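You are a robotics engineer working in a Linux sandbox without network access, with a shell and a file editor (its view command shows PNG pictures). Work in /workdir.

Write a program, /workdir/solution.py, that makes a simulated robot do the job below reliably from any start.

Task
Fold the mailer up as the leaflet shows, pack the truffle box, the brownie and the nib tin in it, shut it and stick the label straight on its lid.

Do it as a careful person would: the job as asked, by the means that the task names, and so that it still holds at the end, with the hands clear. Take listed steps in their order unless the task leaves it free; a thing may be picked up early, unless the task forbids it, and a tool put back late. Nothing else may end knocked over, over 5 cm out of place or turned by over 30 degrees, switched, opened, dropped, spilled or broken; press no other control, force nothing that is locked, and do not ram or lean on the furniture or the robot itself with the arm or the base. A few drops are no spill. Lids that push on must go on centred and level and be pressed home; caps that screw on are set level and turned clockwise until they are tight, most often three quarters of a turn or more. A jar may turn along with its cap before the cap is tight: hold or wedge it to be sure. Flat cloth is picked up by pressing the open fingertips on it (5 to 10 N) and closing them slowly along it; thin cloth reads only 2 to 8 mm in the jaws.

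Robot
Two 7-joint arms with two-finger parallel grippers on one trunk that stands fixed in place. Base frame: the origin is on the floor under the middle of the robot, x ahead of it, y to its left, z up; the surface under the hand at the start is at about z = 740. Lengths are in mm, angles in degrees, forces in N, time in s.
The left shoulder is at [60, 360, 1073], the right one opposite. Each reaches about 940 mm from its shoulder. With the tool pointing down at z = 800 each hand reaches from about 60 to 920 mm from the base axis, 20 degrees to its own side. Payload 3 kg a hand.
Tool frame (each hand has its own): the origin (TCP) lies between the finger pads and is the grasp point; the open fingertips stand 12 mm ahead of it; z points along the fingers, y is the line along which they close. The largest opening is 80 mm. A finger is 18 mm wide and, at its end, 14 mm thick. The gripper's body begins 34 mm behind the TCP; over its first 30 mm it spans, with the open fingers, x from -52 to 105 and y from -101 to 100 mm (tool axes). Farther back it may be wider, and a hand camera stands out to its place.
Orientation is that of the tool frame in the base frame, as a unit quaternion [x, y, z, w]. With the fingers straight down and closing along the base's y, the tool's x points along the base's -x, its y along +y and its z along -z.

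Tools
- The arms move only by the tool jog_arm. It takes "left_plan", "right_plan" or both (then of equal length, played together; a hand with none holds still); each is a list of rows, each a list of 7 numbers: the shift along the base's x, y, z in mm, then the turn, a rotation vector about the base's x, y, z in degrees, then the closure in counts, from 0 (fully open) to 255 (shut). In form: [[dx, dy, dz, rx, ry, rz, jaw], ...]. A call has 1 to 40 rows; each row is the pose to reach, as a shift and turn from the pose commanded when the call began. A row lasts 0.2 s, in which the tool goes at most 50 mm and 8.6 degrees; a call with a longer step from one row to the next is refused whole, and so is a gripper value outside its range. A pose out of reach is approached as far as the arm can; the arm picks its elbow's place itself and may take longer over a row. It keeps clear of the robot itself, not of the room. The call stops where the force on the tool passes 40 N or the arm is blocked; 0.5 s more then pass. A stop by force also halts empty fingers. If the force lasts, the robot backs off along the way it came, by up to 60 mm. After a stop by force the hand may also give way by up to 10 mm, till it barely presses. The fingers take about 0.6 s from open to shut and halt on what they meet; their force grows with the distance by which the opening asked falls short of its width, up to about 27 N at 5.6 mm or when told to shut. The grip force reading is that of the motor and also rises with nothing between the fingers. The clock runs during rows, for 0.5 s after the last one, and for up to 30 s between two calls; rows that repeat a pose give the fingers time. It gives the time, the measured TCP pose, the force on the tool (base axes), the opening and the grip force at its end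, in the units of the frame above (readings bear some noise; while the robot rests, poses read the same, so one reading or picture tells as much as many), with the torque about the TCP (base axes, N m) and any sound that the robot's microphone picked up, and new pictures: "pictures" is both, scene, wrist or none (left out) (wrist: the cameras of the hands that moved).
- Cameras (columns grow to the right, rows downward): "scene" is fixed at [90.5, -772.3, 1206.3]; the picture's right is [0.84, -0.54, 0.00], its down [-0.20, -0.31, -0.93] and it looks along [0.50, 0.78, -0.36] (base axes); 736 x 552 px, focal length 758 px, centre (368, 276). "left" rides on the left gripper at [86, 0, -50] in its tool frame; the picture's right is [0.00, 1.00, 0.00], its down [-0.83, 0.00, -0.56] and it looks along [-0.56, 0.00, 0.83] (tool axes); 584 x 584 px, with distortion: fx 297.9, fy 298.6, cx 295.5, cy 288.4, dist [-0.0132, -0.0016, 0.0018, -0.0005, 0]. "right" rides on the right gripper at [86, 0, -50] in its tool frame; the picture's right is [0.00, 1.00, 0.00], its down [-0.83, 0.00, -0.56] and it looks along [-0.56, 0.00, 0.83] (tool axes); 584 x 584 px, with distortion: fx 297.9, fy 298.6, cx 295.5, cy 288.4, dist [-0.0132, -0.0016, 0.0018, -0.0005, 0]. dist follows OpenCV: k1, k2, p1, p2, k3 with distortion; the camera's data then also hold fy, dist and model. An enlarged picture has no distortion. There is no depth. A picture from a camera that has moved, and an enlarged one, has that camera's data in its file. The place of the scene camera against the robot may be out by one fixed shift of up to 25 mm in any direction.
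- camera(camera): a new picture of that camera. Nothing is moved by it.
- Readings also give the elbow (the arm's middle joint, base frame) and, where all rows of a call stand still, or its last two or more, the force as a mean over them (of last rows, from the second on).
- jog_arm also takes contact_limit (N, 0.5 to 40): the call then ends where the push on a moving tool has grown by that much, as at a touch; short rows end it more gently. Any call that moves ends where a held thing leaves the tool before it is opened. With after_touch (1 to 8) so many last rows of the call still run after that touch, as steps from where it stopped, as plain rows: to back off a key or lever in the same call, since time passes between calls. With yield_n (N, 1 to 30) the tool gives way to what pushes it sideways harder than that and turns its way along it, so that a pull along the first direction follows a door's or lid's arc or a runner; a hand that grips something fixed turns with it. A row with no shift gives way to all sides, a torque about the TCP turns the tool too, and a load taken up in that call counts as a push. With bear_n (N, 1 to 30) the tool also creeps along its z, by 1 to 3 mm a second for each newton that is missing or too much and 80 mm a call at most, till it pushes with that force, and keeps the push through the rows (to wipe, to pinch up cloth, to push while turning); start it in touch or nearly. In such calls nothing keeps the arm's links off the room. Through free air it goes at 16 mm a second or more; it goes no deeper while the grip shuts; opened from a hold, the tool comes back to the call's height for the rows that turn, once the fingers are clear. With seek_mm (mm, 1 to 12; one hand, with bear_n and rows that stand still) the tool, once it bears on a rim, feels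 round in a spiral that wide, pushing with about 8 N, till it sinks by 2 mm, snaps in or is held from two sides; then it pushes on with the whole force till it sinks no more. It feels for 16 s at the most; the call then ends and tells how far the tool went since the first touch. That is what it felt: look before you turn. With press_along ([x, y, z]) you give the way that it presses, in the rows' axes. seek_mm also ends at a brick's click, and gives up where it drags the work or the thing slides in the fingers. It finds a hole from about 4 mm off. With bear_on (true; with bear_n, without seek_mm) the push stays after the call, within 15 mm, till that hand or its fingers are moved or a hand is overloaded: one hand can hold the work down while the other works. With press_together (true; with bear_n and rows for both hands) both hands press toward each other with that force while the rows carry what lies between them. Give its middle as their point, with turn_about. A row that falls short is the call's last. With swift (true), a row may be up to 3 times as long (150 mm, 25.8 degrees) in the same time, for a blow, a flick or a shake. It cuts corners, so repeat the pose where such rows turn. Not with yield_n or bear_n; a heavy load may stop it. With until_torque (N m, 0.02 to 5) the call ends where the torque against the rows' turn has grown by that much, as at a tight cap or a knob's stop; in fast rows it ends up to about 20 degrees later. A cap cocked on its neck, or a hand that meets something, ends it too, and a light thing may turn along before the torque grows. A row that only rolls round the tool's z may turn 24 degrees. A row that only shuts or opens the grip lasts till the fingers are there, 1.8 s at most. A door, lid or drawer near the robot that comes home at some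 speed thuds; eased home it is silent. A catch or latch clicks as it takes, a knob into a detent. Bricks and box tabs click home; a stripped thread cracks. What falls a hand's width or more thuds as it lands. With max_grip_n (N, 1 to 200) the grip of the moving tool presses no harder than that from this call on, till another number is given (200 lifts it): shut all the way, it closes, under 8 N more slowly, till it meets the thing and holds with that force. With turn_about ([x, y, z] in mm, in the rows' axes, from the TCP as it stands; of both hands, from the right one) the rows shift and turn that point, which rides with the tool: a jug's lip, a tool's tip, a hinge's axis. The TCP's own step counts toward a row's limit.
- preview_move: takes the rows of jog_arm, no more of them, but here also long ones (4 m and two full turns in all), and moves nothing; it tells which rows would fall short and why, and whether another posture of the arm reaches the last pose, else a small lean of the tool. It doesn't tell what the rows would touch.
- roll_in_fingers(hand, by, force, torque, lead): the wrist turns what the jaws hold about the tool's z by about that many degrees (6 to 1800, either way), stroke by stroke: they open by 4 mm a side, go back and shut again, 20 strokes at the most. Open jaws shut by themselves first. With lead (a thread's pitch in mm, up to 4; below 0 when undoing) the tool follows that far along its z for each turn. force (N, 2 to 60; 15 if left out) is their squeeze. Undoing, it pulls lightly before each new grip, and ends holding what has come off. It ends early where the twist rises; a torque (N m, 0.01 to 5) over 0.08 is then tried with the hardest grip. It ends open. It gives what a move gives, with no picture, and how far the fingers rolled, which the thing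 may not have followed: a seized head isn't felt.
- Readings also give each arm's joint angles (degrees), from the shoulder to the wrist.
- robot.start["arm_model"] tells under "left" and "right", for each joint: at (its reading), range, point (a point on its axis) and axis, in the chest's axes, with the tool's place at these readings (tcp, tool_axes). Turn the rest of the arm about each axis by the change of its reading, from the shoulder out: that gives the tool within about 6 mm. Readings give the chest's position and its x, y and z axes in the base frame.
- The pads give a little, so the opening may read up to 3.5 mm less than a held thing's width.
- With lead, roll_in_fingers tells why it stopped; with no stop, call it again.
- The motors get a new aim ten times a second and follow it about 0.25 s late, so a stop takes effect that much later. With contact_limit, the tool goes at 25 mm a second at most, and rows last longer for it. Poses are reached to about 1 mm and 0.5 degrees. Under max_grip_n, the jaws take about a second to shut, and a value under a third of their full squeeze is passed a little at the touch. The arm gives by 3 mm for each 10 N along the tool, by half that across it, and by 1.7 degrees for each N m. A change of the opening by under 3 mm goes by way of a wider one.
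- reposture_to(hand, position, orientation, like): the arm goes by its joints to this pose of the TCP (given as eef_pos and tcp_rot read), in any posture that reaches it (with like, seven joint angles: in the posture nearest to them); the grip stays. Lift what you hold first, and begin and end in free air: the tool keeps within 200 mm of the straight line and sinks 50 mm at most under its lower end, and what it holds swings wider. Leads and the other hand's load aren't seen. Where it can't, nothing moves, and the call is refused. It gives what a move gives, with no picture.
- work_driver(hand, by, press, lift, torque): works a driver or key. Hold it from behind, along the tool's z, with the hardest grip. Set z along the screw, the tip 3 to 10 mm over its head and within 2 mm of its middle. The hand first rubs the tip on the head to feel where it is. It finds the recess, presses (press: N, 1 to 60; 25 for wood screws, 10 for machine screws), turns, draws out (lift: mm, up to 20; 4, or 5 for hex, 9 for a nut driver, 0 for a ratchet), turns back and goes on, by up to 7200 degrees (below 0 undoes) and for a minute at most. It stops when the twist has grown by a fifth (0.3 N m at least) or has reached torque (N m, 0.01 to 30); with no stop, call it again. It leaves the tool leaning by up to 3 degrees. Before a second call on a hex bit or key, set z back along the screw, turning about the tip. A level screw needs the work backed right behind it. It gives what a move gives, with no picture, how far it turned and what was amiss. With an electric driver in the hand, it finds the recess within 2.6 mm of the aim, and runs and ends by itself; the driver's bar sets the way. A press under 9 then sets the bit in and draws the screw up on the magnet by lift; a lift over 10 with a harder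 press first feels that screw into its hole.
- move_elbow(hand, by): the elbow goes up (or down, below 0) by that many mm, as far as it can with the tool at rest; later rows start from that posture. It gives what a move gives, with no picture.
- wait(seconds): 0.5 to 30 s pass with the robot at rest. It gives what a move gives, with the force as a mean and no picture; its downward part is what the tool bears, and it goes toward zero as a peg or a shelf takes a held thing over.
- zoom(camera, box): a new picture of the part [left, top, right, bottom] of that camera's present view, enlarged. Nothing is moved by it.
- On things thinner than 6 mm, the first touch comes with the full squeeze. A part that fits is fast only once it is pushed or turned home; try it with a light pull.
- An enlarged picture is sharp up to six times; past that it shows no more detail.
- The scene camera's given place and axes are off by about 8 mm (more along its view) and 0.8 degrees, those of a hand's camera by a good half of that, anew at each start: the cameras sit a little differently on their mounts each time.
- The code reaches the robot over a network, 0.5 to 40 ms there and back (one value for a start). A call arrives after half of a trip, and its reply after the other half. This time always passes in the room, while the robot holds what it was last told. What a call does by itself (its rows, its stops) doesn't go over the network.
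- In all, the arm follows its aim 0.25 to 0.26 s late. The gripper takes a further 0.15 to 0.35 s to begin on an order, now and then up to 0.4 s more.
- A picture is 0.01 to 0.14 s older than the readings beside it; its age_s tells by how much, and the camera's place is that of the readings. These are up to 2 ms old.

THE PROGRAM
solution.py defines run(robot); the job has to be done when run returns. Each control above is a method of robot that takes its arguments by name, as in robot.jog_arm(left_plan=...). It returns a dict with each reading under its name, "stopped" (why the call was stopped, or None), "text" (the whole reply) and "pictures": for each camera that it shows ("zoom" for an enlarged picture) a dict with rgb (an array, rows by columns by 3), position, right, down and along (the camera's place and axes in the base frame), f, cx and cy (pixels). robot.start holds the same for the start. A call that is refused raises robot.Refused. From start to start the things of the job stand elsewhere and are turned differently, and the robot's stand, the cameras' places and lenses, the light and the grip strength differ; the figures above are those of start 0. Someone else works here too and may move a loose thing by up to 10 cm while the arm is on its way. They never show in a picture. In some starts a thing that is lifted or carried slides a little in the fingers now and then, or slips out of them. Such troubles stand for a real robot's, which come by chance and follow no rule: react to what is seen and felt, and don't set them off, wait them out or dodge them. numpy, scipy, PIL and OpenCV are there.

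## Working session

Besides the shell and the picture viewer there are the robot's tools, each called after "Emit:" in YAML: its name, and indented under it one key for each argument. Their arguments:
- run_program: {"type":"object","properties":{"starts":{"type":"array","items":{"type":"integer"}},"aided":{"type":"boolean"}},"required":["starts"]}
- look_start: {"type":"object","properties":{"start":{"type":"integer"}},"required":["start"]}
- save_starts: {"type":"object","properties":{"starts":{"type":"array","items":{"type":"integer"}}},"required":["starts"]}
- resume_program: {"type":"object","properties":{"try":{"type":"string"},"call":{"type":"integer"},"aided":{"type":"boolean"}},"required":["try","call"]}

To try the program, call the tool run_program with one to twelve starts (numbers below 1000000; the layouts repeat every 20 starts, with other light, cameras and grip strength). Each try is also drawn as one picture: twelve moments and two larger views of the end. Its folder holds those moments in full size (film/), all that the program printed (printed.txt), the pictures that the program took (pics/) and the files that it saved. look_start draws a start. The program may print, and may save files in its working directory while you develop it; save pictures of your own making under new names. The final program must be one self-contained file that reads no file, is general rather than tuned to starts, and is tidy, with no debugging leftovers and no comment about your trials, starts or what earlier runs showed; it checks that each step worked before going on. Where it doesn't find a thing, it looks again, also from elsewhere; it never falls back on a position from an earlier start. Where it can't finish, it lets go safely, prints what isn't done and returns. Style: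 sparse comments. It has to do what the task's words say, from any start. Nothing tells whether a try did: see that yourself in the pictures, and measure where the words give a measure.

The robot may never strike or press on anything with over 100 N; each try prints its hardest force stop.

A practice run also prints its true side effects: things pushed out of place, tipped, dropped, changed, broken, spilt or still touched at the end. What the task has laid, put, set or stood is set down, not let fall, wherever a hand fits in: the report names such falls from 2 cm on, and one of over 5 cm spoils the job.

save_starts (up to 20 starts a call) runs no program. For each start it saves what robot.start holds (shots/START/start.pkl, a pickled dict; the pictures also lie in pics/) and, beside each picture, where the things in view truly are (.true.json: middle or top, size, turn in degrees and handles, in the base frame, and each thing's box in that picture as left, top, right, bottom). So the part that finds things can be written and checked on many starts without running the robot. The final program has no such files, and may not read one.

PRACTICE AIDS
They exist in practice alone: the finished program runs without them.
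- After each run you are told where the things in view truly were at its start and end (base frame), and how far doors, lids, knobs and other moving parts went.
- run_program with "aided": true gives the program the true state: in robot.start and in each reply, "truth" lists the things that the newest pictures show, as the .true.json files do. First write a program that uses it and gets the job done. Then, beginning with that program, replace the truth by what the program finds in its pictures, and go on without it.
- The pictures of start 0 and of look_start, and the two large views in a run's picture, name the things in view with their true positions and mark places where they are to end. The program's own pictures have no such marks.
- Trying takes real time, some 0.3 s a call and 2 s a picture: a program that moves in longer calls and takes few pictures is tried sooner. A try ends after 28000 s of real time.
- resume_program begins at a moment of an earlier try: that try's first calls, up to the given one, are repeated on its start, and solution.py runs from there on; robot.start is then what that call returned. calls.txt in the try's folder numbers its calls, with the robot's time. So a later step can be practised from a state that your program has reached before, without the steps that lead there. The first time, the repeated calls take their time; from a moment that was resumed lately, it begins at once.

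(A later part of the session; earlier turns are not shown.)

```bash
cd /workdir; ./mk final; grep -E "label|STOP|^END|Done" runs/073*/log.txt | grep -vE "^\[[0-9]+\] [a-z_]+\+[0-9]+ [lr]( r)?$" | cut -c1-150
```

```text
=== stick the label on call 474 t=799
[475] stick_label+5 l Bac=91 Lid=91 lfEar=90 lbEar=90 lWin=94 lOut=90 lTop=87 lInn=92 rbEar=90 rWin=94 rOut=90 rTop=89 rInn=90
 fit mailer stick_label+6 0.87/333 [439. 102. -8.] err[-2.3 -0.8 0.5]
[477] aim_label+4 r Fro=88 Tuc=88 label[453 145 852 -6 41]
 fit mailer aim_label+5 0.74/296 [439. 102. -9.] err[-2.3 -0.8 0.4]
 fit label aim_label+9 0.61/38 [452. 147. -8.] err[-0.7 1.8 -1.6] z25.7 tilt-38/41
[480] stick_label+14 l r label[442 85 835 -5 41]
[481] stick_label+15 l r rfEar=90 label[442 87 824 -7 32]
[482] stick_label+16 l label[441 85 823 -7 45]
[483] stick_label+16 move_elbow
[484] stick_label+19 lF=[-2 1 9] r label[439 79 816 -7 18]
[485] stick_label+21 lF=[0 -1 6]
[486] stick_label+22 r label[437 78 804 -6 7]
[487] stick_label+23 r label[437 78 803 -6 3]
=== press the label down call 488 t=829
 fit mailer smooth_label+3 0.91/492 [442. 103. -9.] err[1.1 -0.3 0.2] Lid=86/91
 fit label smooth_label+7 0.87/108 [438. 78. -6.] err[1.3 -0.2 -0.2] z1.4 tilt-2/2
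[495] smooth_label+12 lF=[-1 1 5]
[498] smooth_label+12 lF=[-1 2 5]
[501] smooth_label+12 lF=[-2 1 4]
[504] smooth_label+12 lF=[-2 1 5]
Done.
END t=851 bro[ 3 -1 12]0 tru[ 2 56 21]0 nib[  1 -45  14]80 lab[  0 -26  62]3 Lid=91 Tuc=88 lInn=92 rInn=90
```

```bash
cd /workdir; cmp solution.py dev/cand_073.py && diff dev/final_067.py solution.py; grep -nE "open\(|truth|pickle|OPT" solution.py; python3 -m pyflakes solution.py 2>&1 | head -3
```

```text
562a563,566
>     def off_wall(self, p, R):
>         """The place, moved to the right as far as is needed to keep the wrist off the wall."""
>         return p - vec(0, max((p - 207 * R[:, 2])[1] + 88 - self.wall, 0), 0)
> 
567c571
<             begin = split(R0, hand)
---
>             p, begin = self.off_wall(p, R), split(R0, hand)
1399c1403
< BERTHS = {'truffle box': (50, 50, 42, 12), 'brownie': (-12, 1, 32, 0), 'nib tin': (-44, -44, 37.5, -5)}
---
> BERTHS = {'truffle box': (50, 50, 42, 12), 'brownie': (-12, 0, 32, 0), 'nib tin': (-44, -44, 37.5, -5)}
1580c1584
<     b.go(hand, (None, None, width + 7), rest=5)
---
>     b.go(hand, (None, None, width + (7 if lean else 2)), rest=5)
1784a1789
>     label.scan(label.scorer(views), x=steps(18, 3))
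1789c1794
<     off = np.clip(F.local(label.frame.origin) - usual - (6, 0, 0), (-8, -2, 0), 8)
---
>     off = np.clip(F.local(label.frame.origin) - usual - (6, 0, 0), (-8, -2, 0), (14, 8, 8))
python3.13: No module named pyflakes
```

Emit:
run_program:
  starts: [400,401,403,406,407,410,411,412,415,416,417,419]

```text
start 400: the program ran to its end; ended at 686 s after 435 calls; force stops 2, the hardest at 40 N; side effects: none; picture: runs/074_start400/film.png
truly, at the start (base frame, mm): mailer middle [365.0, -91.0, 741.0], turned -89.0 degrees; truffle box middle [608.0, 319.0, 770.0], turned -20.0 degrees; mailer inside top [369.0, -91.0, 743.0], turned -89.0 degrees; brownie middle [688.0, 290.0, 761.0], turned -17.0 degrees; nib tin middle [765.0, 262.0, 763.0], turned 70.0 degrees; label middle [544.0, -389.0, 815.0], turned -118.0 degrees; mailer right lid wing middle [540.0, -198.0, 741.0], turned to 0.0 degrees (shut 90.0, open 0.0); small beech board middle [688.0, 290.0, 746.0], turned 70.0 degrees; mailer right back ear middle [452.0, -210.0, 741.0], turned to 0.0 degrees (shut 90.0, open 0.0); mailer lid middle [537.0, -88.0, 741.0], turned to -0.0 degrees (shut 90.0, open 0.0); mailer back wall middle [452.0, -90.0, 741.0], turned to -0.0 degrees (shut 90.0, open 0.0); mailer left inner wall middle [361.0, 105.0, 741.0], turned to 0.0 degrees (shut 90.0, open 0.0); mailer tuck flap middle [619.0, -87.0, 741.0], turned to -0.0 degrees (shut 90.0, open 0.0); mailer leaflet middle [797.0, -147.0, 873.0], turned -86.0 degrees; mailer right outer wall middle [367.0, -220.0, 741.0], turned to -0.0 degrees (shut 90.0, open 0.0); mailer left wall top middle [362.0, 72.0, 741.0], turned to 0.0 degrees (shut 90.0, open 0.0)
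truly, at the end (base frame, mm): mailer middle [460.0, 49.0, 741.0], turned -91.0 degrees; label middle [458.0, 27.0, 802.0], turned -92.0 degrees; mailer right wall top middle [458.0, -47.0, 803.0], turned to 89.9 degrees (shut 90.0, open 0.0); mailer left wall top middle [461.0, 144.0, 803.0], turned to 89.3 degrees (shut 90.0, open 0.0); mailer right outer wall middle [458.0, -50.0, 772.0], turned to 89.5 degrees (shut 90.0, open 0.0); mailer right inner wall middle [458.0, -43.0, 773.0], turned to 89.4 degrees (shut 90.0, open 0.0); mailer right front ear middle [426.0, -46.0, 771.0], turned to 89.5 degrees (shut 90.0, open 0.0); mailer right lid wing middle [459.0, -37.0, 778.0], turned to 94.2 degrees (shut 90.0, open 0.0); mailer left outer wall middle [461.0, 147.0, 772.0], turned to 89.5 degrees (shut 90.0, open 0.0); mailer left front ear middle [429.0, 144.0, 771.0], turned to 89.5 degrees (shut 90.0, open 0.0); mailer left lid wing middle [462.0, 134.0, 778.0], turned to 93.4 degrees (shut 90.0, open 0.0); mailer left inner wall middle [461.0, 140.0, 773.0], turned to 90.0 degrees (shut 90.0, open 0.0); label feeder middle [582.0, -409.0, 777.0], turned -118.0 degrees; mailer lid middle [460.0, 49.0, 800.0], turned to 91.2 degrees (shut 90.0, open 0.0); mailer front wall middle [403.0, 49.0, 772.0], turned to 89.0 degrees (shut 90.0, open 0.0); mailer tuck flap middle [406.0, 49.0, 771.0], turned to 88.3 degrees (shut 90.0, open 0.0)
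truly, parts that move: mailer right lid wing turns from 90 (shut) to 0 (open) degrees: 0 at the start, -5.2 to 172 on the way, 94.2 at the end; mailer right back ear turns from 90 (shut) to 0 (open) degrees: 0 at the start, -33.3 to 172 on the way, 89.5 at the end; mailer lid turns from 90 (shut) to 0 (open) degrees: -0 at the start, -2.8 to 91.3 on the way, 91.2 at the end; mailer back wall turns from 90 (shut) to 0 (open) degrees: -0 at the start, -0 to 149.6 on the way, 91.2 at the end; mailer left inner wall turns from 90 (shut) to 0 (open) degrees: 0 at the start, 0 to 110.2 on the way, 90 at the end; mailer tuck flap turns from 90 (shut) to 0 (open) degrees: -0 at the start, -0.2 to 113.2 on the way, 88.3 at the end; mailer right outer wall turns from 90 (shut) to 0 (open) degrees: -0 at the start, -0 to 90.5 on the way, 89.5 at the end; mailer left wall top turns from 90 (shut) to 0 (open) degrees: 0 at the start, -0.4 to 93.9 on the way, 89.3 at the end
Trouble while trying to fold the back wall: stopped in row 2 (right hand): the force on the tool passed its limit at 40 N (the readings are from after the stop); the commanded pose is now the measured one
Done.

start 401: the program ran to its end; ended at 649 s after 383 calls; force stops 1, the hardest at 40 N; side effects: none; picture: runs/074_start401/film.png
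truly, at the start (base frame, mm): mailer middle [353.0, 95.0, 741.0], turned -98.0 degrees; truffle box middle [573.0, 490.0, 770.0], turned -54.0 degrees; mailer inside top [357.0, 95.0, 743.0], turned -98.0 degrees; brownie middle [623.0, 421.0, 761.0], turned -51.0 degrees; nib tin middle [672.0, 355.0, 763.0], turned 36.0 degrees; label middle [501.0, -352.0, 815.0], turned -70.0 degrees; mailer right lid wing middle [510.0, -36.0, 741.0], turned to 0.0 degrees (shut 90.0, open 0.0); mailer right back ear middle [422.0, -35.0, 741.0], turned to 0.0 degrees (shut 90.0, open 0.0); mailer lid middle [524.0, 72.0, 741.0], turned to -0.0 degrees (shut 90.0, open 0.0); mailer right outer wall middle [336.0, -33.0, 741.0], turned to -0.0 degrees (shut 90.0, open 0.0); mailer right wall top middle [332.0, -66.0, 741.0], turned to 0.0 degrees (shut 90.0, open 0.0); mailer back wall middle [440.0, 84.0, 741.0], turned to -0.0 degrees (shut 90.0, open 0.0); mailer left inner wall middle [380.0, 290.0, 741.0], turned to 0.0 degrees (shut 90.0, open 0.0); mailer right inner wall middle [327.0, -99.0, 741.0], turned to 0.0 degrees (shut 90.0, open 0.0); small beech board middle [623.0, 421.0, 746.0], turned 36.0 degrees; mailer tuck flap middle [605.0, 61.0, 741.0], turned to -0.0 degrees (shut 90.0, open 0.0)
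truly, at the end (base frame, mm): mailer middle [435.0, 110.0, 741.0], turned -96.0 degrees; label middle [433.0, 84.0, 802.0], turned -96.0 degrees; mailer left wall top middle [445.0, 205.0, 803.0], turned to 88.8 degrees (shut 90.0, open 0.0); mailer right wall top middle [426.0, 16.0, 802.0], turned to 90.6 degrees (shut 90.0, open 0.0); mailer right outer wall middle [426.0, 12.0, 772.0], turned to 89.5 degrees (shut 90.0, open 0.0); mailer right inner wall middle [426.0, 19.0, 772.0], turned to 88.8 degrees (shut 90.0, open 0.0); mailer left outer wall middle [445.0, 208.0, 772.0], turned to 89.5 degrees (shut 90.0, open 0.0); mailer right lid wing middle [428.0, 25.0, 778.0], turned to 94.0 degrees (shut 90.0, open 0.0); mailer right front ear middle [394.0, 19.0, 771.0], turned to 89.5 degrees (shut 90.0, open 0.0); mailer left front ear middle [413.0, 208.0, 771.0], turned to 89.5 degrees (shut 90.0, open 0.0); mailer left lid wing middle [445.0, 195.0, 778.0], turned to 93.6 degrees (shut 90.0, open 0.0); mailer left inner wall middle [445.0, 201.0, 773.0], turned to 90.5 degrees (shut 90.0, open 0.0); label feeder middle [541.0, -337.0, 777.0], turned -71.0 degrees; mailer lid middle [436.0, 110.0, 800.0], turned to 91.4 degrees (shut 90.0, open 0.0); small beech board middle [623.0, 421.0, 746.0], turned 36.0 degrees; mailer front wall middle [379.0, 116.0, 772.0], turned to 88.7 degrees (shut 90.0, open 0.0)
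truly, parts that move: mailer right lid wing turns from 90 (shut) to 0 (open) degrees: 0 at the start, -3.2 to 172 on the way, 94 at the end; mailer right back ear turns from 90 (shut) to 0 (open) degrees: 0 at the start, -30.7 to 172 on the way, 89.5 at the end; mailer lid turns from 90 (shut) to 0 (open) degrees: -0 at the start, -4.7 to 91.4 on the way, 91.4 at the end; mailer right outer wall turns from 90 (shut) to 0 (open) degrees: -0 at the start, -0 to 90.5 on the way, 89.5 at the end; mailer right wall top turns from 90 (shut) to 0 (open) degrees: 0 at the start, 0 to 97.6 on the way, 90.6 at the end; mailer back wall turns from 90 (shut) to 0 (open) degrees: -0 at the start, -0 to 149 on the way, 91 at the end; mailer left inner wall turns from 90 (shut) to 0 (open) degrees: 0 at the start, 0 to 109.3 on the way, 90.5 at the end; mailer right inner wall turns from 90 (shut) to 0 (open) degrees: 0 at the start, 0 to 109.9 on the way, 88.8 at the end
Trouble while trying to fold the front wall: stopped in row 2 (left hand): the force on the tool passed its limit at 40 N (the readings are from after the stop); the commanded pose is now the measured one
Could not back the right hand out: the right hand fell short
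Could not look at the mailer: the left hand fell short
Done.

start 403: the program ran to its end; ended at 621 s after 371 calls; force stops 0; side effects: none; picture: runs/074_start403/film.png
truly, at the start (base frame, mm): mailer middle [468.0, -3.0, 741.0], turned -111.0 degrees; truffle box middle [679.0, 227.0, 770.0], turned 128.0 degrees; mailer inside top [472.0, -4.0, 743.0], turned -111.0 degrees; brownie middle [627.0, 294.0, 761.0], turned 131.0 degrees; nib tin middle [576.0, 358.0, 763.0], turned -142.0 degrees; label middle [606.0, -348.0, 815.0], turned -108.0 degrees; small beech board middle [627.0, 294.0, 746.0], turned -142.0 degrees; mailer lid middle [630.0, -64.0, 741.0], turned to -0.0 degrees (shut 90.0, open 0.0); mailer right lid wing middle [592.0, -166.0, 741.0], turned to 0.0 degrees (shut 90.0, open 0.0); mailer back wall middle [550.0, -33.0, 741.0], turned to -0.0 degrees (shut 90.0, open 0.0); mailer tuck flap middle [706.0, -92.0, 741.0], turned to -0.0 degrees (shut 90.0, open 0.0); mailer right back ear middle [506.0, -145.0, 741.0], turned to 0.0 degrees (shut 90.0, open 0.0); mailer left inner wall middle [538.0, 181.0, 741.0], turned to 0.0 degrees (shut 90.0, open 0.0); mailer left lid wing middle [669.0, 39.0, 741.0], turned to 0.0 degrees (shut 90.0, open 0.0); mailer leaflet middle [884.0, -65.0, 873.0], turned -88.0 degrees; mailer left wall top middle [526.0, 150.0, 741.0], turned to 0.0 degrees (shut 90.0, open 0.0)
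truly, at the end (base frame, mm): label middle [485.0, 42.0, 802.0], turned -94.0 degrees; mailer left wall top middle [486.0, 158.0, 803.0], turned to 89.6 degrees (shut 90.0, open 0.0); mailer right wall top middle [485.0, -32.0, 803.0], turned to 89.3 degrees (shut 90.0, open 0.0); mailer right outer wall middle [485.0, -35.0, 772.0], turned to 89.5 degrees (shut 90.0, open 0.0); mailer left outer wall middle [486.0, 162.0, 772.0], turned to 89.5 degrees (shut 90.0, open 0.0); mailer left front ear middle [454.0, 158.0, 771.0], turned to 89.5 degrees (shut 90.0, open 0.0); mailer right front ear middle [453.0, -32.0, 771.0], turned to 89.5 degrees (shut 90.0, open 0.0); mailer right inner wall middle [485.0, -28.0, 773.0], turned to 90.0 degrees (shut 90.0, open 0.0); mailer left lid wing middle [487.0, 149.0, 778.0], turned to 93.5 degrees (shut 90.0, open 0.0); mailer left inner wall middle [486.0, 155.0, 773.0], turned to 89.7 degrees (shut 90.0, open 0.0); mailer right lid wing middle [486.0, -23.0, 778.0], turned to 93.1 degrees (shut 90.0, open 0.0); label feeder middle [647.0, -361.0, 777.0], turned -108.0 degrees; small beech board middle [627.0, 294.0, 746.0], turned -142.0 degrees; mailer lid middle [486.0, 63.0, 800.0], turned to 91.4 degrees (shut 90.0, open 0.0); mailer front wall middle [428.0, 63.0, 772.0], turned to 88.7 degrees (shut 90.0, open 0.0); mailer tuck flap middle [431.0, 63.0, 771.0], turned to 88.2 degrees (shut 90.0, open 0.0)
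truly, parts that move: mailer lid turns from 90 (shut) to 0 (open) degrees: -0 at the start, -2.6 to 91.4 on the way, 91.4 at the end; mailer right lid wing turns from 90 (shut) to 0 (open) degrees: 0 at the start, -3.7 to 172 on the way, 93.1 at the end; mailer back wall turns from 90 (shut) to 0 (open) degrees: -0 at the start, -0 to 150 on the way, 91 at the end; mailer tuck flap turns from 90 (shut) to 0 (open) degrees: -0 at the start, -0.5 to 113 on the way, 88.2 at the end; mailer right back ear turns from 90 (shut) to 0 (open) degrees: 0 at the start, -34.8 to 172 on the way, 89.5 at the end; mailer left inner wall turns from 90 (shut) to 0 (open) degrees: 0 at the start, 0 to 110.2 on the way, 89.7 at the end; mailer left lid wing turns from 90 (shut) to 0 (open) degrees: 0 at the start, 0 to 172 on the way, 93.5 at the end; mailer left wall top turns from 90 (shut) to 0 (open) degrees: 0 at the start, -0.5 to 95 on the way, 89.6 at the end
Done.

start 406: the program ran to its end; ended at 644 s after 390 calls; force stops 0; side effects: none; picture: runs/074_start406/film.png
truly, at the start (base frame, mm): mailer middle [570.0, -112.0, 741.0], turned 46.0 degrees; truffle box middle [547.0, 356.0, 770.0], turned 27.0 degrees; mailer inside top [567.0, -109.0, 743.0], turned 46.0 degrees; brownie middle [623.0, 394.0, 761.0], turned 30.0 degrees; nib tin middle [697.0, 431.0, 763.0], turned 117.0 degrees; label middle [599.0, -327.0, 815.0], turned -104.0 degrees; mailer front wall middle [632.0, -173.0, 741.0], turned to 0.0 degrees (shut 90.0, open 0.0); small beech board middle [623.0, 394.0, 746.0], turned 117.0 degrees; label feeder middle [640.0, -337.0, 777.0], turned -104.0 degrees; mailer right front ear middle [715.0, -86.0, 741.0], turned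 to -0.0 degrees (shut 90.0, open 0.0); mailer left front ear middle [548.0, -258.0, 741.0], turned to -0.0 degrees (shut 90.0, open 0.0); mailer right outer wall middle [661.0, -20.0, 741.0], turned to -0.0 degrees (shut 90.0, open 0.0); mailer leaflet middle [876.0, -33.0, 873.0], turned -103.0 degrees; mailer left outer wall middle [480.0, -204.0, 741.0], turned to -0.0 degrees (shut 90.0, open 0.0); mailer right wall top middle [684.0, 4.0, 741.0], turned to 0.0 degrees (shut 90.0, open 0.0); mailer back wall middle [508.0, -51.0, 741.0], turned to -0.0 degrees (shut 90.0, open 0.0)
truly, at the end (base frame, mm): mailer middle [477.0, 86.0, 741.0], turned -90.0 degrees; label middle [478.0, 61.0, 802.0], turned -88.0 degrees; mailer left wall top middle [477.0, 181.0, 802.0], turned to 90.8 degrees (shut 90.0, open 0.0); mailer right wall top middle [476.0, -9.0, 803.0], turned to 89.0 degrees (shut 90.0, open 0.0); mailer right outer wall middle [476.0, -12.0, 772.0], turned to 89.5 degrees (shut 90.0, open 0.0); mailer left outer wall middle [477.0, 185.0, 772.0], turned to 89.5 degrees (shut 90.0, open 0.0); mailer left front ear middle [445.0, 181.0, 771.0], turned to 89.5 degrees (shut 90.0, open 0.0); mailer left lid wing middle [478.0, 172.0, 778.0], turned to 93.4 degrees (shut 90.0, open 0.0); mailer right front ear middle [444.0, -9.0, 771.0], turned to 89.5 degrees (shut 90.0, open 0.0); mailer right inner wall middle [476.0, -5.0, 773.0], turned to 90.4 degrees (shut 90.0, open 0.0); mailer left inner wall middle [477.0, 178.0, 772.0], turned to 88.5 degrees (shut 90.0, open 0.0); mailer right lid wing middle [477.0, 0.0, 778.0], turned to 93.3 degrees (shut 90.0, open 0.0); label feeder middle [640.0, -337.0, 777.0], turned -104.0 degrees; small beech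 board middle [623.0, 394.0, 746.0], turned 117.0 degrees; mailer lid middle [477.0, 86.0, 800.0], turned to 91.3 degrees (shut 90.0, open 0.0); mailer front wall middle [419.0, 86.0, 772.0], turned to 88.9 degrees (shut 90.0, open 0.0)
truly, parts that move: mailer front wall turns from 90 (shut) to 0 (open) degrees: 0 at the start, 0 to 137.5 on the way, 88.9 at the end; mailer right front ear turns from 90 (shut) to 0 (open) degrees: -0 at the start, -5.4 to 172 on the way, 89.5 at the end; mailer left front ear turns from 90 (shut) to 0 (open) degrees: -0 at the start, -5.4 to 172 on the way, 89.5 at the end; mailer right outer wall turns from 90 (shut) to 0 (open) degrees: -0 at the start, -0 to 90.5 on the way, 89.5 at the end; mailer left outer wall turns from 90 (shut) to 0 (open) degrees: -0 at the start, -0 to 90.6 on the way, 89.5 at the end; mailer right wall top turns from 90 (shut) to 0 (open) degrees: 0 at the start, 0 to 94.9 on the way, 89 at the end; mailer back wall turns from 90 (shut) to 0 (open) degrees: -0 at the start, -0 to 148.9 on the way, 91.1 at the end; mailer left back ear turns from 90 (shut) to 0 (open) degrees: 0 at the start, -30.3 to 172 on the way, 89.6 at the end
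Done.

start 407: the program ran to its end; ended at 623 s after 375 calls; force stops 0; side effects: none; picture: runs/074_start407/film.png
truly, at the start (base frame, mm): mailer middle [569.0, -58.0, 741.0], turned -129.0 degrees; truffle box middle [595.0, 358.0, 770.0], turned -78.0 degrees; mailer inside top [572.0, -61.0, 743.0], turned -129.0 degrees; brownie middle [613.0, 275.0, 761.0], turned -75.0 degrees; nib tin middle [631.0, 195.0, 763.0], turned 12.0 degrees; label middle [603.0, -460.0, 815.0], turned -61.0 degrees; mailer left front ear middle [577.0, 89.0, 741.0], turned to -0.0 degrees (shut 90.0, open 0.0); small beech board middle [613.0, 275.0, 746.0], turned 12.0 degrees; mailer right back ear middle [560.0, -206.0, 741.0], turned to 0.0 degrees (shut 90.0, open 0.0); mailer right lid wing middle [634.0, -253.0, 741.0], turned to 0.0 degrees (shut 90.0, open 0.0); mailer back wall middle [636.0, -113.0, 741.0], turned to -0.0 degrees (shut 90.0, open 0.0); mailer lid middle [703.0, -167.0, 741.0], turned to -0.0 degrees (shut 90.0, open 0.0); mailer right outer wall middle [487.0, -159.0, 741.0], turned to -0.0 degrees (shut 90.0, open 0.0); mailer right wall top middle [466.0, -185.0, 741.0], turned to 0.0 degrees (shut 90.0, open 0.0); mailer front wall middle [501.0, -4.0, 741.0], turned to 0.0 degrees (shut 90.0, open 0.0); mailer tuck flap middle [766.0, -218.0, 741.0], turned to -0.0 degrees (shut 90.0, open 0.0)
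truly, at the end (base frame, mm): mailer middle [477.0, 12.0, 741.0], turned -90.0 degrees; label middle [474.0, -9.0, 802.0], turned -89.0 degrees; mailer left wall top middle [478.0, 107.0, 803.0], turned to 87.7 degrees (shut 90.0, open 0.0); mailer right wall top middle [477.0, -83.0, 802.0], turned to 91.3 degrees (shut 90.0, open 0.0); mailer right outer wall middle [477.0, -86.0, 772.0], turned to 89.5 degrees (shut 90.0, open 0.0); mailer right front ear middle [444.0, -83.0, 772.0], turned to 89.5 degrees (shut 90.0, open 0.0); mailer right inner wall middle [477.0, -79.0, 772.0], turned to 88.0 degrees (shut 90.0, open 0.0); mailer left outer wall middle [478.0, 111.0, 772.0], turned to 89.5 degrees (shut 90.0, open 0.0); mailer right lid wing middle [477.0, -73.0, 778.0], turned to 94.0 degrees (shut 90.0, open 0.0); mailer left front ear middle [445.0, 108.0, 772.0], turned to 89.5 degrees (shut 90.0, open 0.0); mailer left lid wing middle [479.0, 98.0, 778.0], turned to 94.0 degrees (shut 90.0, open 0.0); mailer left inner wall middle [478.0, 104.0, 773.0], turned to 91.6 degrees (shut 90.0, open 0.0); small beech board middle [614.0, 275.0, 746.0], turned 13.0 degrees; label feeder middle [640.0, -439.0, 777.0], turned -61.0 degrees; mailer lid middle [478.0, 12.0, 800.0], turned to 91.3 degrees (shut 90.0, open 0.0); mailer front wall middle [420.0, 13.0, 772.0], turned to 88.0 degrees (shut 90.0, open 0.0)
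truly, parts that move: mailer left front ear turns from 90 (shut) to 0 (open) degrees: -0 at the start, -5.1 to 172 on the way, 89.5 at the end; mailer right back ear turns from 90 (shut) to 0 (open) degrees: 0 at the start, -35.5 to 172 on the way, 89.5 at the end; mailer right lid wing turns from 90 (shut) to 0 (open) degrees: 0 at the start, -6.9 to 172 on the way, 94 at the end; mailer back wall turns from 90 (shut) to 0 (open) degrees: -0 at the start, -0 to 150.2 on the way, 91.1 at the end; mailer lid turns from 90 (shut) to 0 (open) degrees: -0 at the start, -3.3 to 91.3 on the way, 91.3 at the end; mailer right outer wall turns from 90 (shut) to 0 (open) degrees: -0 at the start, -0 to 90.5 on the way, 89.5 at the end; mailer right wall top turns from 90 (shut) to 0 (open) degrees: 0 at the start, -0.1 to 98.2 on the way, 91.3 at the end; mailer front wall turns from 90 (shut) to 0 (open) degrees: 0 at the start, 0 to 137.3 on the way, 88 at the end
Done.

start 410: the program ran to its end; ended at 661 s after 400 calls; force stops 0; side effects: none; picture: runs/074_start410/film.png
truly, at the start (base frame, mm): mailer middle [388.0, 14.0, 741.0], turned -59.0 degrees; truffle box middle [573.0, 371.0, 770.0], turned 144.0 degrees; mailer inside top [391.0, 16.0, 743.0], turned -59.0 degrees; brownie middle [504.0, 420.0, 761.0], turned 147.0 degrees; nib tin middle [437.0, 468.0, 763.0], turned -126.0 degrees; label middle [520.0, -303.0, 815.0], turned -58.0 degrees; small beech board middle [504.0, 420.0, 746.0], turned -126.0 degrees; mailer right back ear middle [523.0, -44.0, 741.0], turned to 0.0 degrees (shut 90.0, open 0.0); mailer right lid wing middle [593.0, 10.0, 741.0], turned to 0.0 degrees (shut 90.0, open 0.0); label feeder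 middle [556.0, -280.0, 777.0], turned -58.0 degrees; mailer right inner wall middle [490.0, -154.0, 741.0], turned to 0.0 degrees (shut 90.0, open 0.0); mailer right wall top middle [472.0, -126.0, 741.0], turned to 0.0 degrees (shut 90.0, open 0.0); mailer leaflet middle [816.0, 71.0, 873.0], turned -89.0 degrees; mailer right outer wall middle [455.0, -97.0, 741.0], turned to -0.0 degrees (shut 90.0, open 0.0); mailer left lid wing middle [479.0, 197.0, 741.0], turned to 0.0 degrees (shut 90.0, open 0.0); mailer left back ear middle [399.0, 161.0, 741.0], turned to 0.0 degrees (shut 90.0, open 0.0)
truly, at the end (base frame, mm): mailer middle [436.0, 169.0, 741.0], turned -96.0 degrees; label middle [432.0, 149.0, 802.0], turned -99.0 degrees; mailer left wall top middle [446.0, 264.0, 803.0], turned to 88.6 degrees (shut 90.0, open 0.0); mailer right wall top middle [426.0, 74.0, 802.0], turned to 92.5 degrees (shut 90.0, open 0.0); small beech board middle [504.0, 420.0, 746.0], turned -126.0 degrees; mailer right outer wall middle [426.0, 71.0, 772.0], turned to 89.6 degrees (shut 90.0, open 0.0); mailer right inner wall middle [426.0, 78.0, 772.0], turned to 86.8 degrees (shut 90.0, open 0.0); mailer right front ear middle [394.0, 78.0, 771.0], turned to 89.5 degrees (shut 90.0, open 0.0); mailer left outer wall middle [447.0, 267.0, 772.0], turned to 89.5 degrees (shut 90.0, open 0.0); mailer right lid wing middle [428.0, 84.0, 778.0], turned to 94.0 degrees (shut 90.0, open 0.0); mailer left front ear middle [414.0, 267.0, 771.0], turned to 89.5 degrees (shut 90.0, open 0.0); mailer left lid wing middle [446.0, 254.0, 778.0], turned to 93.6 degrees (shut 90.0, open 0.0); mailer left inner wall middle [446.0, 260.0, 773.0], turned to 90.7 degrees (shut 90.0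, open 0.0); label feeder middle [556.0, -280.0, 777.0], turned -58.0 degrees; mailer lid middle [437.0, 169.0, 800.0], turned to 91.3 degrees (shut 90.0, open 0.0); mailer front wall middle [379.0, 175.0, 772.0], turned to 88.6 degrees (shut 90.0, open 0.0)
truly, parts that move: mailer right back ear turns from 90 (shut) to 0 (open) degrees: 0 at the start, -33.6 to 172 on the way, 89.5 at the end; mailer right lid wing turns from 90 (shut) to 0 (open) degrees: 0 at the start, -5 to 172 on the way, 94 at the end; mailer right inner wall turns from 90 (shut) to 0 (open) degrees: 0 at the start, 0 to 109.4 on the way, 86.8 at the end; mailer right wall top turns from 90 (shut) to 0 (open) degrees: 0 at the start, 0 to 96.1 on the way, 92.5 at the end; mailer right outer wall turns from 90 (shut) to 0 (open) degrees: -0 at the start, -0 to 90.5 on the way, 89.6 at the end; mailer left lid wing turns from 90 (shut) to 0 (open) degrees: 0 at the start, 0 to 172 on the way, 93.6 at the end; mailer left back ear turns from 90 (shut) to 0 (open) degrees: 0 at the start, -33.6 to 172 on the way, 89.7 at the end; mailer lid turns from 90 (shut) to 0 (open) degrees: -0 at the start, -6.5 to 91.3 on the way, 91.3 at the end
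Trouble while trying to pack the brownie: the brownie is not where it was
Done.

start 411: the program ran to its end; ended at 597 s after 362 calls; force stops 0; side effects: none; picture: runs/074_start411/film.png
truly, at the start (base frame, mm): mailer middle [609.0, -48.0, 741.0], turned -117.0 degrees; truffle box middle [825.0, 270.0, 770.0], turned 126.0 degrees; mailer inside top [613.0, -49.0, 743.0], turned -117.0 degrees; brownie middle [774.0, 339.0, 761.0], turned 129.0 degrees; nib tin middle [726.0, 405.0, 763.0], turned -144.0 degrees; label middle [765.0, -347.0, 815.0], turned -101.0 degrees; mailer right back ear middle [632.0, -193.0, 741.0], turned to 0.0 degrees (shut 90.0, open 0.0); mailer right lid wing middle [715.0, -223.0, 741.0], turned to 0.0 degrees (shut 90.0, open 0.0); mailer right outer wall middle [551.0, -163.0, 741.0], turned to -0.0 degrees (shut 90.0, open 0.0); mailer right wall top middle [536.0, -193.0, 741.0], turned to 0.0 degrees (shut 90.0, open 0.0); mailer right inner wall middle [522.0, -223.0, 741.0], turned to 0.0 degrees (shut 90.0, open 0.0); mailer back wall middle [687.0, -87.0, 741.0], turned to -0.0 degrees (shut 90.0, open 0.0); mailer lid middle [763.0, -125.0, 741.0], turned to -0.0 degrees (shut 90.0, open 0.0); label feeder middle [807.0, -355.0, 777.0], turned -101.0 degrees; mailer tuck flap middle [837.0, -161.0, 741.0], turned to -0.0 degrees (shut 90.0, open 0.0); mailer right front ear middle [479.0, -117.0, 741.0], turned to -0.0 degrees (shut 90.0, open 0.0)
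truly, at the end (base frame, mm): mailer middle [551.0, -5.0, 741.0], turned -90.0 degrees; label middle [551.0, -29.0, 802.0], turned -88.0 degrees; mailer left wall top middle [551.0, 91.0, 803.0], turned to 87.8 degrees (shut 90.0, open 0.0); mailer right wall top middle [550.0, -100.0, 803.0], turned to 88.5 degrees (shut 90.0, open 0.0); mailer right outer wall middle [550.0, -103.0, 772.0], turned to 89.5 degrees (shut 90.0, open 0.0); mailer left outer wall middle [551.0, 94.0, 772.0], turned to 89.5 degrees (shut 90.0, open 0.0); mailer right front ear middle [518.0, -100.0, 771.0], turned to 89.5 degrees (shut 90.0, open 0.0); mailer right inner wall middle [550.0, -96.0, 773.0], turned to 90.8 degrees (shut 90.0, open 0.0); mailer left front ear middle [519.0, 91.0, 771.0], turned to 89.5 degrees (shut 90.0, open 0.0); mailer left lid wing middle [551.0, 81.0, 778.0], turned to 94.0 degrees (shut 90.0, open 0.0); mailer left inner wall middle [551.0, 87.0, 773.0], turned to 91.5 degrees (shut 90.0, open 0.0); mailer right lid wing middle [551.0, -90.0, 778.0], turned to 93.8 degrees (shut 90.0, open 0.0); mailer lid middle [551.0, -5.0, 800.0], turned to 91.4 degrees (shut 90.0, open 0.0); mailer front wall middle [493.0, -4.0, 772.0], turned to 88.9 degrees (shut 90.0, open 0.0); mailer tuck flap middle [497.0, -4.0, 771.0], turned to 88.2 degrees (shut 90.0, open 0.0); label feeder middle [807.0, -355.0, 777.0], turned -101.0 degrees
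truly, parts that move: mailer right back ear turns from 90 (shut) to 0 (open) degrees: 0 at the start, -31.7 to 172 on the way, 89.5 at the end; mailer right lid wing turns from 90 (shut) to 0 (open) degrees: 0 at the start, -6 to 172 on the way, 93.8 at the end; mailer right outer wall turns from 90 (shut) to 0 (open) degrees: -0 at the start, -0 to 90.5 on the way, 89.5 at the end; mailer right wall top turns from 90 (shut) to 0 (open) degrees: 0 at the start, 0 to 98 on the way, 88.5 at the end; mailer right inner wall turns from 90 (shut) to 0 (open) degrees: 0 at the start, 0 to 109.8 on the way, 90.8 at the end; mailer back wall turns from 90 (shut) to 0 (open) degrees: -0 at the start, -0 to 149.3 on the way, 91.1 at the end; mailer lid turns from 90 (shut) to 0 (open) degrees: -0 at the start, -3.8 to 91.4 on the way, 91.4 at the end; mailer tuck flap turns from 90 (shut) to 0 (open) degrees: -0 at the start, -0.7 to 114.1 on the way, 88.2 at the end
Done.

start 412: the program ran to its end; ended at 639 s after 391 calls; force stops 1, the hardest at 40 N; side effects: none; picture: runs/074_start412/film.png
truly, at the start (base frame, mm): mailer middle [420.0, -2.0, 741.0], turned -55.0 degrees; truffle box middle [535.0, 454.0, 770.0], turned -101.0 degrees; mailer inside top [423.0, 0.0, 743.0], turned -55.0 degrees; brownie middle [520.0, 371.0, 761.0], turned -98.0 degrees; nib tin middle [505.0, 290.0, 763.0], turned -11.0 degrees; label middle [553.0, -292.0, 815.0], turned -118.0 degrees; mailer right inner wall middle [533.0, -162.0, 741.0], turned to 0.0 degrees (shut 90.0, open 0.0); mailer right wall top middle [514.0, -135.0, 741.0], turned to 0.0 degrees (shut 90.0, open 0.0); mailer right back ear middle [559.0, -50.0, 741.0], turned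 to 0.0 degrees (shut 90.0, open 0.0); mailer right outer wall middle [494.0, -107.0, 741.0], turned to -0.0 degrees (shut 90.0, open 0.0); label feeder middle [592.0, -312.0, 777.0], turned -118.0 degrees; mailer right lid wing middle [624.0, 9.0, 741.0], turned to 0.0 degrees (shut 90.0, open 0.0); small beech board middle [520.0, 371.0, 746.0], turned -11.0 degrees; mailer right front ear middle [419.0, -149.0, 741.0], turned to -0.0 degrees (shut 90.0, open 0.0); mailer back wall middle [491.0, 49.0, 741.0], turned to -0.0 degrees (shut 90.0, open 0.0); mailer lid middle [560.0, 98.0, 741.0], turned to -0.0 degrees (shut 90.0, open 0.0)
truly, at the end (base frame, mm): mailer middle [459.0, 126.0, 741.0], turned -90.0 degrees; label middle [458.0, 103.0, 802.0], turned -88.0 degrees; mailer left wall top middle [459.0, 221.0, 803.0], turned to 87.3 degrees (shut 90.0, open 0.0); mailer right wall top middle [460.0, 31.0, 803.0], turned to 88.7 degrees (shut 90.0, open 0.0); mailer right outer wall middle [460.0, 27.0, 772.0], turned to 89.5 degrees (shut 90.0, open 0.0); mailer left outer wall middle [459.0, 224.0, 772.0], turned to 89.6 degrees (shut 90.0, open 0.0); small beech board middle [520.0, 371.0, 746.0], turned -11.0 degrees; mailer right front ear middle [428.0, 31.0, 771.0], turned to 89.5 degrees (shut 90.0, open 0.0); mailer right inner wall middle [460.0, 34.0, 773.0], turned to 90.6 degrees (shut 90.0, open 0.0); mailer left front ear middle [427.0, 221.0, 771.0], turned to 89.5 degrees (shut 90.0, open 0.0); mailer left lid wing middle [460.0, 211.0, 778.0], turned to 93.4 degrees (shut 90.0, open 0.0); mailer right lid wing middle [460.0, 40.0, 778.0], turned to 94.4 degrees (shut 90.0, open 0.0); mailer left inner wall middle [459.0, 217.0, 773.0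], turned to 92.0 degrees (shut 90.0, open 0.0); label feeder middle [592.0, -312.0, 777.0], turned -118.0 degrees; mailer lid middle [460.0, 126.0, 800.0], turned to 91.2 degrees (shut 90.0, open 0.0); mailer front wall middle [402.0, 126.0, 772.0], turned to 89.0 degrees (shut 90.0, open 0.0)
truly, parts that move: mailer right inner wall turns from 90 (shut) to 0 (open) degrees: 0 at the start, -0.1 to 110.1 on the way, 90.6 at the end; mailer right wall top turns from 90 (shut) to 0 (open) degrees: 0 at the start, 0 to 97.9 on the way, 88.7 at the end; mailer right back ear turns from 90 (shut) to 0 (open) degrees: 0 at the start, -30.2 to 172 on the way, 89.5 at the end; mailer right outer wall turns from 90 (shut) to 0 (open) degrees: -0 at the start, -0 to 90.5 on the way, 89.5 at the end; mailer right lid wing turns from 90 (shut) to 0 (open) degrees: 0 at the start, -4.7 to 172 on the way, 94.4 at the end; mailer right front ear turns from 90 (shut) to 0 (open) degrees: -0 at the start, -5.4 to 172 on the way, 89.5 at the end; mailer back wall turns from 90 (shut) to 0 (open) degrees: -0 at the start, -0 to 148.9 on the way, 91.2 at the end; mailer lid turns from 90 (shut) to 0 (open) degrees: -0 at the start, -4.1 to 91.2 on the way, 91.2 at the end
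Done.

start 415: the program ran to its end; ended at 641 s after 393 calls; force stops 1, the hardest at 40 N; side effects: none; picture: runs/074_start415/film.png
truly, at the start (base frame, mm): mailer middle [459.0, 24.0, 741.0], turned -83.0 degrees; truffle box middle [511.0, 375.0, 770.0], turned -30.0 degrees; mailer inside top [463.0, 25.0, 743.0], turned -83.0 degrees; brownie middle [584.0, 333.0, 761.0], turned -27.0 degrees; nib tin middle [656.0, 292.0, 763.0], turned 60.0 degrees; label middle [556.0, -289.0, 815.0], turned -116.0 degrees; label feeder middle [595.0, -308.0, 777.0], turned -116.0 degrees; mailer right lid wing middle [644.0, -63.0, 741.0], turned to 0.0 degrees (shut 90.0, open 0.0); mailer right back ear middle [559.0, -84.0, 741.0], turned to 0.0 degrees (shut 90.0, open 0.0); small beech board middle [584.0, 333.0, 746.0], turned 60.0 degrees; mailer left inner wall middle [434.0, 219.0, 741.0], turned to 0.0 degrees (shut 90.0, open 0.0); mailer right inner wall middle [484.0, -170.0, 741.0], turned to 0.0 degrees (shut 90.0, open 0.0); mailer right wall top middle [479.0, -137.0, 741.0], turned to 0.0 degrees (shut 90.0, open 0.0); mailer left wall top middle [439.0, 186.0, 741.0], turned to 0.0 degrees (shut 90.0, open 0.0); mailer right outer wall middle [475.0, -104.0, 741.0], turned to -0.0 degrees (shut 90.0, open 0.0); mailer left back ear middle [529.0, 154.0, 741.0], turned to 0.0 degrees (shut 90.0, open 0.0)
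truly, at the end (base frame, mm): label middle [450.0, 99.0, 802.0], turned -91.0 degrees; mailer left wall top middle [452.0, 218.0, 803.0], turned to 89.1 degrees (shut 90.0, open 0.0); mailer right wall top middle [450.0, 27.0, 803.0], turned to 89.8 degrees (shut 90.0, open 0.0); mailer right outer wall middle [450.0, 24.0, 772.0], turned to 89.5 degrees (shut 90.0, open 0.0); mailer left outer wall middle [452.0, 221.0, 772.0], turned to 89.5 degrees (shut 90.0, open 0.0); mailer right inner wall middle [450.0, 31.0, 773.0], turned to 89.5 degrees (shut 90.0, open 0.0); mailer right front ear middle [418.0, 28.0, 771.0], turned to 89.5 degrees (shut 90.0, open 0.0); mailer left front ear middle [420.0, 218.0, 771.0], turned to 89.5 degrees (shut 90.0, open 0.0); mailer right lid wing middle [451.0, 37.0, 778.0], turned to 93.5 degrees (shut 90.0, open 0.0); mailer left lid wing middle [453.0, 208.0, 778.0], turned to 93.5 degrees (shut 90.0, open 0.0); mailer left inner wall middle [452.0, 214.0, 773.0], turned to 90.2 degrees (shut 90.0, open 0.0); label feeder middle [595.0, -308.0, 777.0], turned -117.0 degrees; small beech board middle [584.0, 333.0, 746.0], turned 60.0 degrees; mailer lid middle [451.0, 122.0, 800.0], turned to 91.3 degrees (shut 90.0, open 0.0); mailer front wall middle [394.0, 123.0, 772.0], turned to 89.0 degrees (shut 90.0, open 0.0); mailer tuck flap middle [397.0, 123.0, 771.0], turned to 88.3 degrees (shut 90.0, open 0.0)
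truly, parts that move: mailer right lid wing turns from 90 (shut) to 0 (open) degrees: 0 at the start, -1.5 to 172 on the way, 93.5 at the end; mailer right back ear turns from 90 (shut) to 0 (open) degrees: 0 at the start, -30.4 to 172 on the way, 89.5 at the end; mailer left inner wall turns from 90 (shut) to 0 (open) degrees: 0 at the start, 0 to 110.3 on the way, 90.2 at the end; mailer right inner wall turns from 90 (shut) to 0 (open) degrees: 0 at the start, 0 to 109.8 on the way, 89.5 at the end; mailer right wall top turns from 90 (shut) to 0 (open) degrees: 0 at the start, 0 to 95.5 on the way, 89.8 at the end; mailer left wall top turns from 90 (shut) to 0 (open) degrees: 0 at the start, -0.4 to 90.7 on the way, 89.1 at the end; mailer right outer wall turns from 90 (shut) to 0 (open) degrees: -0 at the start, -0 to 90.5 on the way, 89.5 at the end; mailer left back ear turns from 90 (shut) to 0 (open) degrees: 0 at the start, -30.4 to 172 on the way, 89.7 at the end
Done.

start 416: the program ran to its end; ended at 808 s after 491 calls; force stops 1, the hardest at 40 N; side effects: none; picture: runs/074_start416/film.png
truly, at the start (base frame, mm): mailer middle [444.0, -5.0, 742.0], turned -103.0 degrees; truffle box middle [623.0, 268.0, 771.0], turned 177.0 degrees; mailer inside top [448.0, -6.0, 743.0], turned -103.0 degrees; brownie middle [538.0, 273.0, 762.0], turned 180.0 degrees; nib tin middle [456.0, 278.0, 764.0], turned -93.0 degrees; label middle [597.0, -338.0, 815.0], turned -87.0 degrees; mailer right back ear middle [501.0, -141.0, 742.0], turned to -0.0 degrees (shut 90.0, open 0.0); mailer right lid wing middle [589.0, -150.0, 742.0], turned to 0.0 degrees (shut 90.0, open 0.0); mailer back wall middle [529.0, -24.0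, 742.0], turned to -0.0 degrees (shut 90.0, open 0.0); mailer lid middle [613.0, -43.0, 742.0], turned to 0.0 degrees (shut 90.0, open 0.0); mailer right outer wall middle [416.0, -131.0, 742.0], turned to -0.0 degrees (shut 90.0, open 0.0); mailer right wall top middle [408.0, -164.0, 742.0], turned to -0.0 degrees (shut 90.0, open 0.0); mailer right inner wall middle [401.0, -196.0, 742.0], turned to -0.0 degrees (shut 90.0, open 0.0); mailer tuck flap middle [692.0, -61.0, 742.0], turned to 0.0 degrees (shut 90.0, open 0.0); small beech board middle [538.0, 273.0, 747.0], turned -93.0 degrees; label feeder middle [640.0, -336.0, 777.0], turned -87.0 degrees
truly, at the end (base frame, mm): mailer middle [485.0, 76.0, 741.0], turned -90.0 degrees; label middle [488.0, 51.0, 802.0], turned -90.0 degrees; mailer left wall top middle [485.0, 171.0, 803.0], turned to 90.3 degrees (shut 90.0, open 0.0); mailer right wall top middle [486.0, -20.0, 803.0], turned to 88.5 degrees (shut 90.0, open 0.0); mailer right outer wall middle [486.0, -23.0, 772.0], turned to 89.5 degrees (shut 90.0, open 0.0); small beech board middle [540.0, 270.0, 746.0], turned -92.0 degrees; mailer left outer wall middle [485.0, 174.0, 772.0], turned to 89.5 degrees (shut 90.0, open 0.0); mailer right inner wall middle [486.0, -16.0, 773.0], turned to 90.8 degrees (shut 90.0, open 0.0); mailer right front ear middle [453.0, -20.0, 771.0], turned to 89.5 degrees (shut 90.0, open 0.0); mailer left front ear middle [453.0, 171.0, 771.0], turned to 89.5 degrees (shut 90.0, open 0.0); mailer left lid wing middle [486.0, 161.0, 778.0], turned to 94.2 degrees (shut 90.0, open 0.0); mailer right lid wing middle [486.0, -10.0, 778.0], turned to 94.1 degrees (shut 90.0, open 0.0); mailer left inner wall middle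 [485.0, 167.0, 772.0], turned to 89.0 degrees (shut 90.0, open 0.0); label feeder middle [640.0, -336.0, 777.0], turned -87.0 degrees; mailer lid middle [486.0, 76.0, 800.0], turned to 91.2 degrees (shut 90.0, open 0.0); mailer front wall middle [428.0, 75.0, 772.0], turned to 88.6 degrees (shut 90.0, open 0.0)
truly, parts that move: mailer right back ear turns from 90 (shut) to 0 (open) degrees: -0 at the start, -32.1 to 172 on the way, 89.5 at the end; mailer right lid wing turns from 90 (shut) to 0 (open) degrees: 0 at the start, -6.3 to 172 on the way, 94.1 at the end; mailer back wall turns from 90 (shut) to 0 (open) degrees: -0 at the start, -0 to 149.3 on the way, 91.2 at the end; mailer lid turns from 90 (shut) to 0 (open) degrees: 0 at the start, -4.6 to 91.2 on the way, 91.2 at the end; mailer right outer wall turns from 90 (shut) to 0 (open) degrees: -0 at the start, -0 to 90.5 on the way, 89.5 at the end; mailer right wall top turns from 90 (shut) to 0 (open) degrees: -0 at the start, -0 to 96.6 on the way, 88.5 at the end; mailer right inner wall turns from 90 (shut) to 0 (open) degrees: -0 at the start, -0.1 to 110.1 on the way, 90.8 at the end; mailer tuck flap turns from 90 (shut) to 0 (open) degrees: 0 at the start, -1.1 to 114.6 on the way, 88.4 at the end
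Trouble while trying to pack the nib tin: the nib tin slipped out of the fingers
Trouble while trying to pack the nib tin: the nib tin is not where it was
Trouble while trying to pack the nib tin: the nib tin slipped out of the fingers
Trouble while trying to pack the nib tin: the nib tin slipped out of the fingers
Done.

start 417: the program ran to its end; ended at 745 s after 452 calls; force stops 0; side effects: none; picture: runs/074_start417/film.png
truly, at the start (base frame, mm): mailer middle [441.0, 19.0, 741.0], turned -70.0 degrees; truffle box middle [678.0, 409.0, 770.0], turned -166.0 degrees; mailer inside top [445.0, 20.0, 743.0], turned -70.0 degrees; brownie middle [596.0, 388.0, 761.0], turned -163.0 degrees; nib tin middle [517.0, 367.0, 763.0], turned -76.0 degrees; label middle [562.0, -322.0, 815.0], turned -119.0 degrees; mailer right back ear middle [563.0, -64.0, 741.0], turned to 0.0 degrees (shut 90.0, open 0.0); mailer right lid wing middle [641.0, -24.0, 741.0], turned to 0.0 degrees (shut 90.0, open 0.0); mailer right inner wall middle [509.0, -165.0, 741.0], turned to 0.0 degrees (shut 90.0, open 0.0); mailer right wall top middle [497.0, -134.0, 741.0], turned to 0.0 degrees (shut 90.0, open 0.0); mailer right outer wall middle [486.0, -102.0, 741.0], turned to -0.0 degrees (shut 90.0, open 0.0); mailer left back ear middle [480.0, 161.0, 741.0], turned to 0.0 degrees (shut 90.0, open 0.0); mailer left inner wall middle [374.0, 203.0, 741.0], turned to 0.0 degrees (shut 90.0, open 0.0); mailer back wall middle [523.0, 49.0, 741.0], turned to -0.0 degrees (shut 90.0, open 0.0); mailer leaflet middle [852.0, -11.0, 873.0], turned -103.0 degrees; label feeder middle [600.0, -342.0, 777.0], turned -119.0 degrees
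truly, at the end (base frame, mm): label middle [459.0, 61.0, 802.0], turned -92.0 degrees; mailer right wall top middle [459.0, -11.0, 803.0], turned to 89.5 degrees (shut 90.0, open 0.0); mailer left wall top middle [462.0, 179.0, 803.0], turned to 89.1 degrees (shut 90.0, open 0.0); mailer right outer wall middle [459.0, -14.0, 772.0], turned to 89.5 degrees (shut 90.0, open 0.0); mailer right front ear middle [427.0, -10.0, 771.0], turned to 89.5 degrees (shut 90.0, open 0.0); mailer right inner wall middle [459.0, -7.0, 773.0], turned to 89.8 degrees (shut 90.0, open 0.0); mailer right lid wing middle [460.0, -1.0, 778.0], turned to 93.7 degrees (shut 90.0, open 0.0); mailer left outer wall middle [462.0, 183.0, 772.0], turned to 89.5 degrees (shut 90.0, open 0.0); mailer left front ear middle [430.0, 180.0, 771.0], turned to 89.5 degrees (shut 90.0, open 0.0); mailer left lid wing middle [463.0, 170.0, 778.0], turned to 93.1 degrees (shut 90.0, open 0.0); mailer left inner wall middle [462.0, 176.0, 773.0], turned to 90.2 degrees (shut 90.0, open 0.0); label feeder middle [600.0, -342.0, 777.0], turned -119.0 degrees; small beech board middle [596.0, 388.0, 746.0], turned -76.0 degrees; mailer lid middle [461.0, 84.0, 800.0], turned to 91.3 degrees (shut 90.0, open 0.0); mailer front wall middle [404.0, 85.0, 772.0], turned to 88.8 degrees (shut 90.0, open 0.0); mailer tuck flap middle [407.0, 85.0, 771.0], turned to 88.3 degrees (shut 90.0, open 0.0)
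truly, parts that move: mailer right back ear turns from 90 (shut) to 0 (open) degrees: 0 at the start, -32.9 to 172 on the way, 89.5 at the end; mailer right lid wing turns from 90 (shut) to 0 (open) degrees: 0 at the start, -7 to 172 on the way, 93.7 at the end; mailer right inner wall turns from 90 (shut) to 0 (open) degrees: 0 at the start, 0 to 108.1 on the way, 89.8 at the end; mailer right wall top turns from 90 (shut) to 0 (open) degrees: 0 at the start, 0 to 98.5 on the way, 89.5 at the end; mailer right outer wall turns from 90 (shut) to 0 (open) degrees: -0 at the start, -0 to 90.5 on the way, 89.5 at the end; mailer left back ear turns from 90 (shut) to 0 (open) degrees: 0 at the start, -32.9 to 172 on the way, 89.5 at the end; mailer left inner wall turns from 90 (shut) to 0 (open) degrees: 0 at the start, 0 to 109.8 on the way, 90.2 at the end; mailer back wall turns from 90 (shut) to 0 (open) degrees: -0 at the start, -0 to 149.5 on the way, 91.2 at the end
Trouble while trying to pack the brownie: the brownie slipped out of the fingers
Trouble while trying to pack the brownie: the brownie is not where it was
Trouble while trying to pack the brownie: the brownie is not where it was
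Done.

start 419: the program ran to its end; ended at 599 s after 364 calls; force stops 0; side effects: none; picture: runs/074_start419/film.png
truly, at the start (base frame, mm): mailer middle [503.0, 12.0, 741.0], turned -96.0 degrees; truffle box middle [825.0, 437.0, 770.0], turned -135.0 degrees; mailer inside top [507.0, 11.0, 743.0], turned -96.0 degrees; brownie middle [765.0, 377.0, 761.0], turned -132.0 degrees; nib tin middle [706.0, 319.0, 763.0], turned -45.0 degrees; label middle [711.0, -360.0, 815.0], turned -76.0 degrees; mailer left inner wall middle [524.0, 207.0, 741.0], turned to 0.0 degrees (shut 90.0, open 0.0); mailer left wall top middle [521.0, 174.0, 741.0], turned to 0.0 degrees (shut 90.0, open 0.0); mailer right lid wing middle [663.0, -116.0, 741.0], turned to 0.0 degrees (shut 90.0, open 0.0); label feeder middle [753.0, -350.0, 777.0], turned -76.0 degrees; mailer left outer wall middle [517.0, 140.0, 741.0], turned to -0.0 degrees (shut 90.0, open 0.0); mailer right back ear middle [575.0, -117.0, 741.0], turned to 0.0 degrees (shut 90.0, open 0.0); mailer left back ear middle [601.0, 122.0, 741.0], turned to 0.0 degrees (shut 90.0, open 0.0); small beech board middle [765.0, 377.0, 746.0], turned -45.0 degrees; mailer left front ear middle [431.0, 140.0, 741.0], turned to -0.0 degrees (shut 90.0, open 0.0); mailer right inner wall middle [481.0, -183.0, 741.0], turned to 0.0 degrees (shut 90.0, open 0.0)
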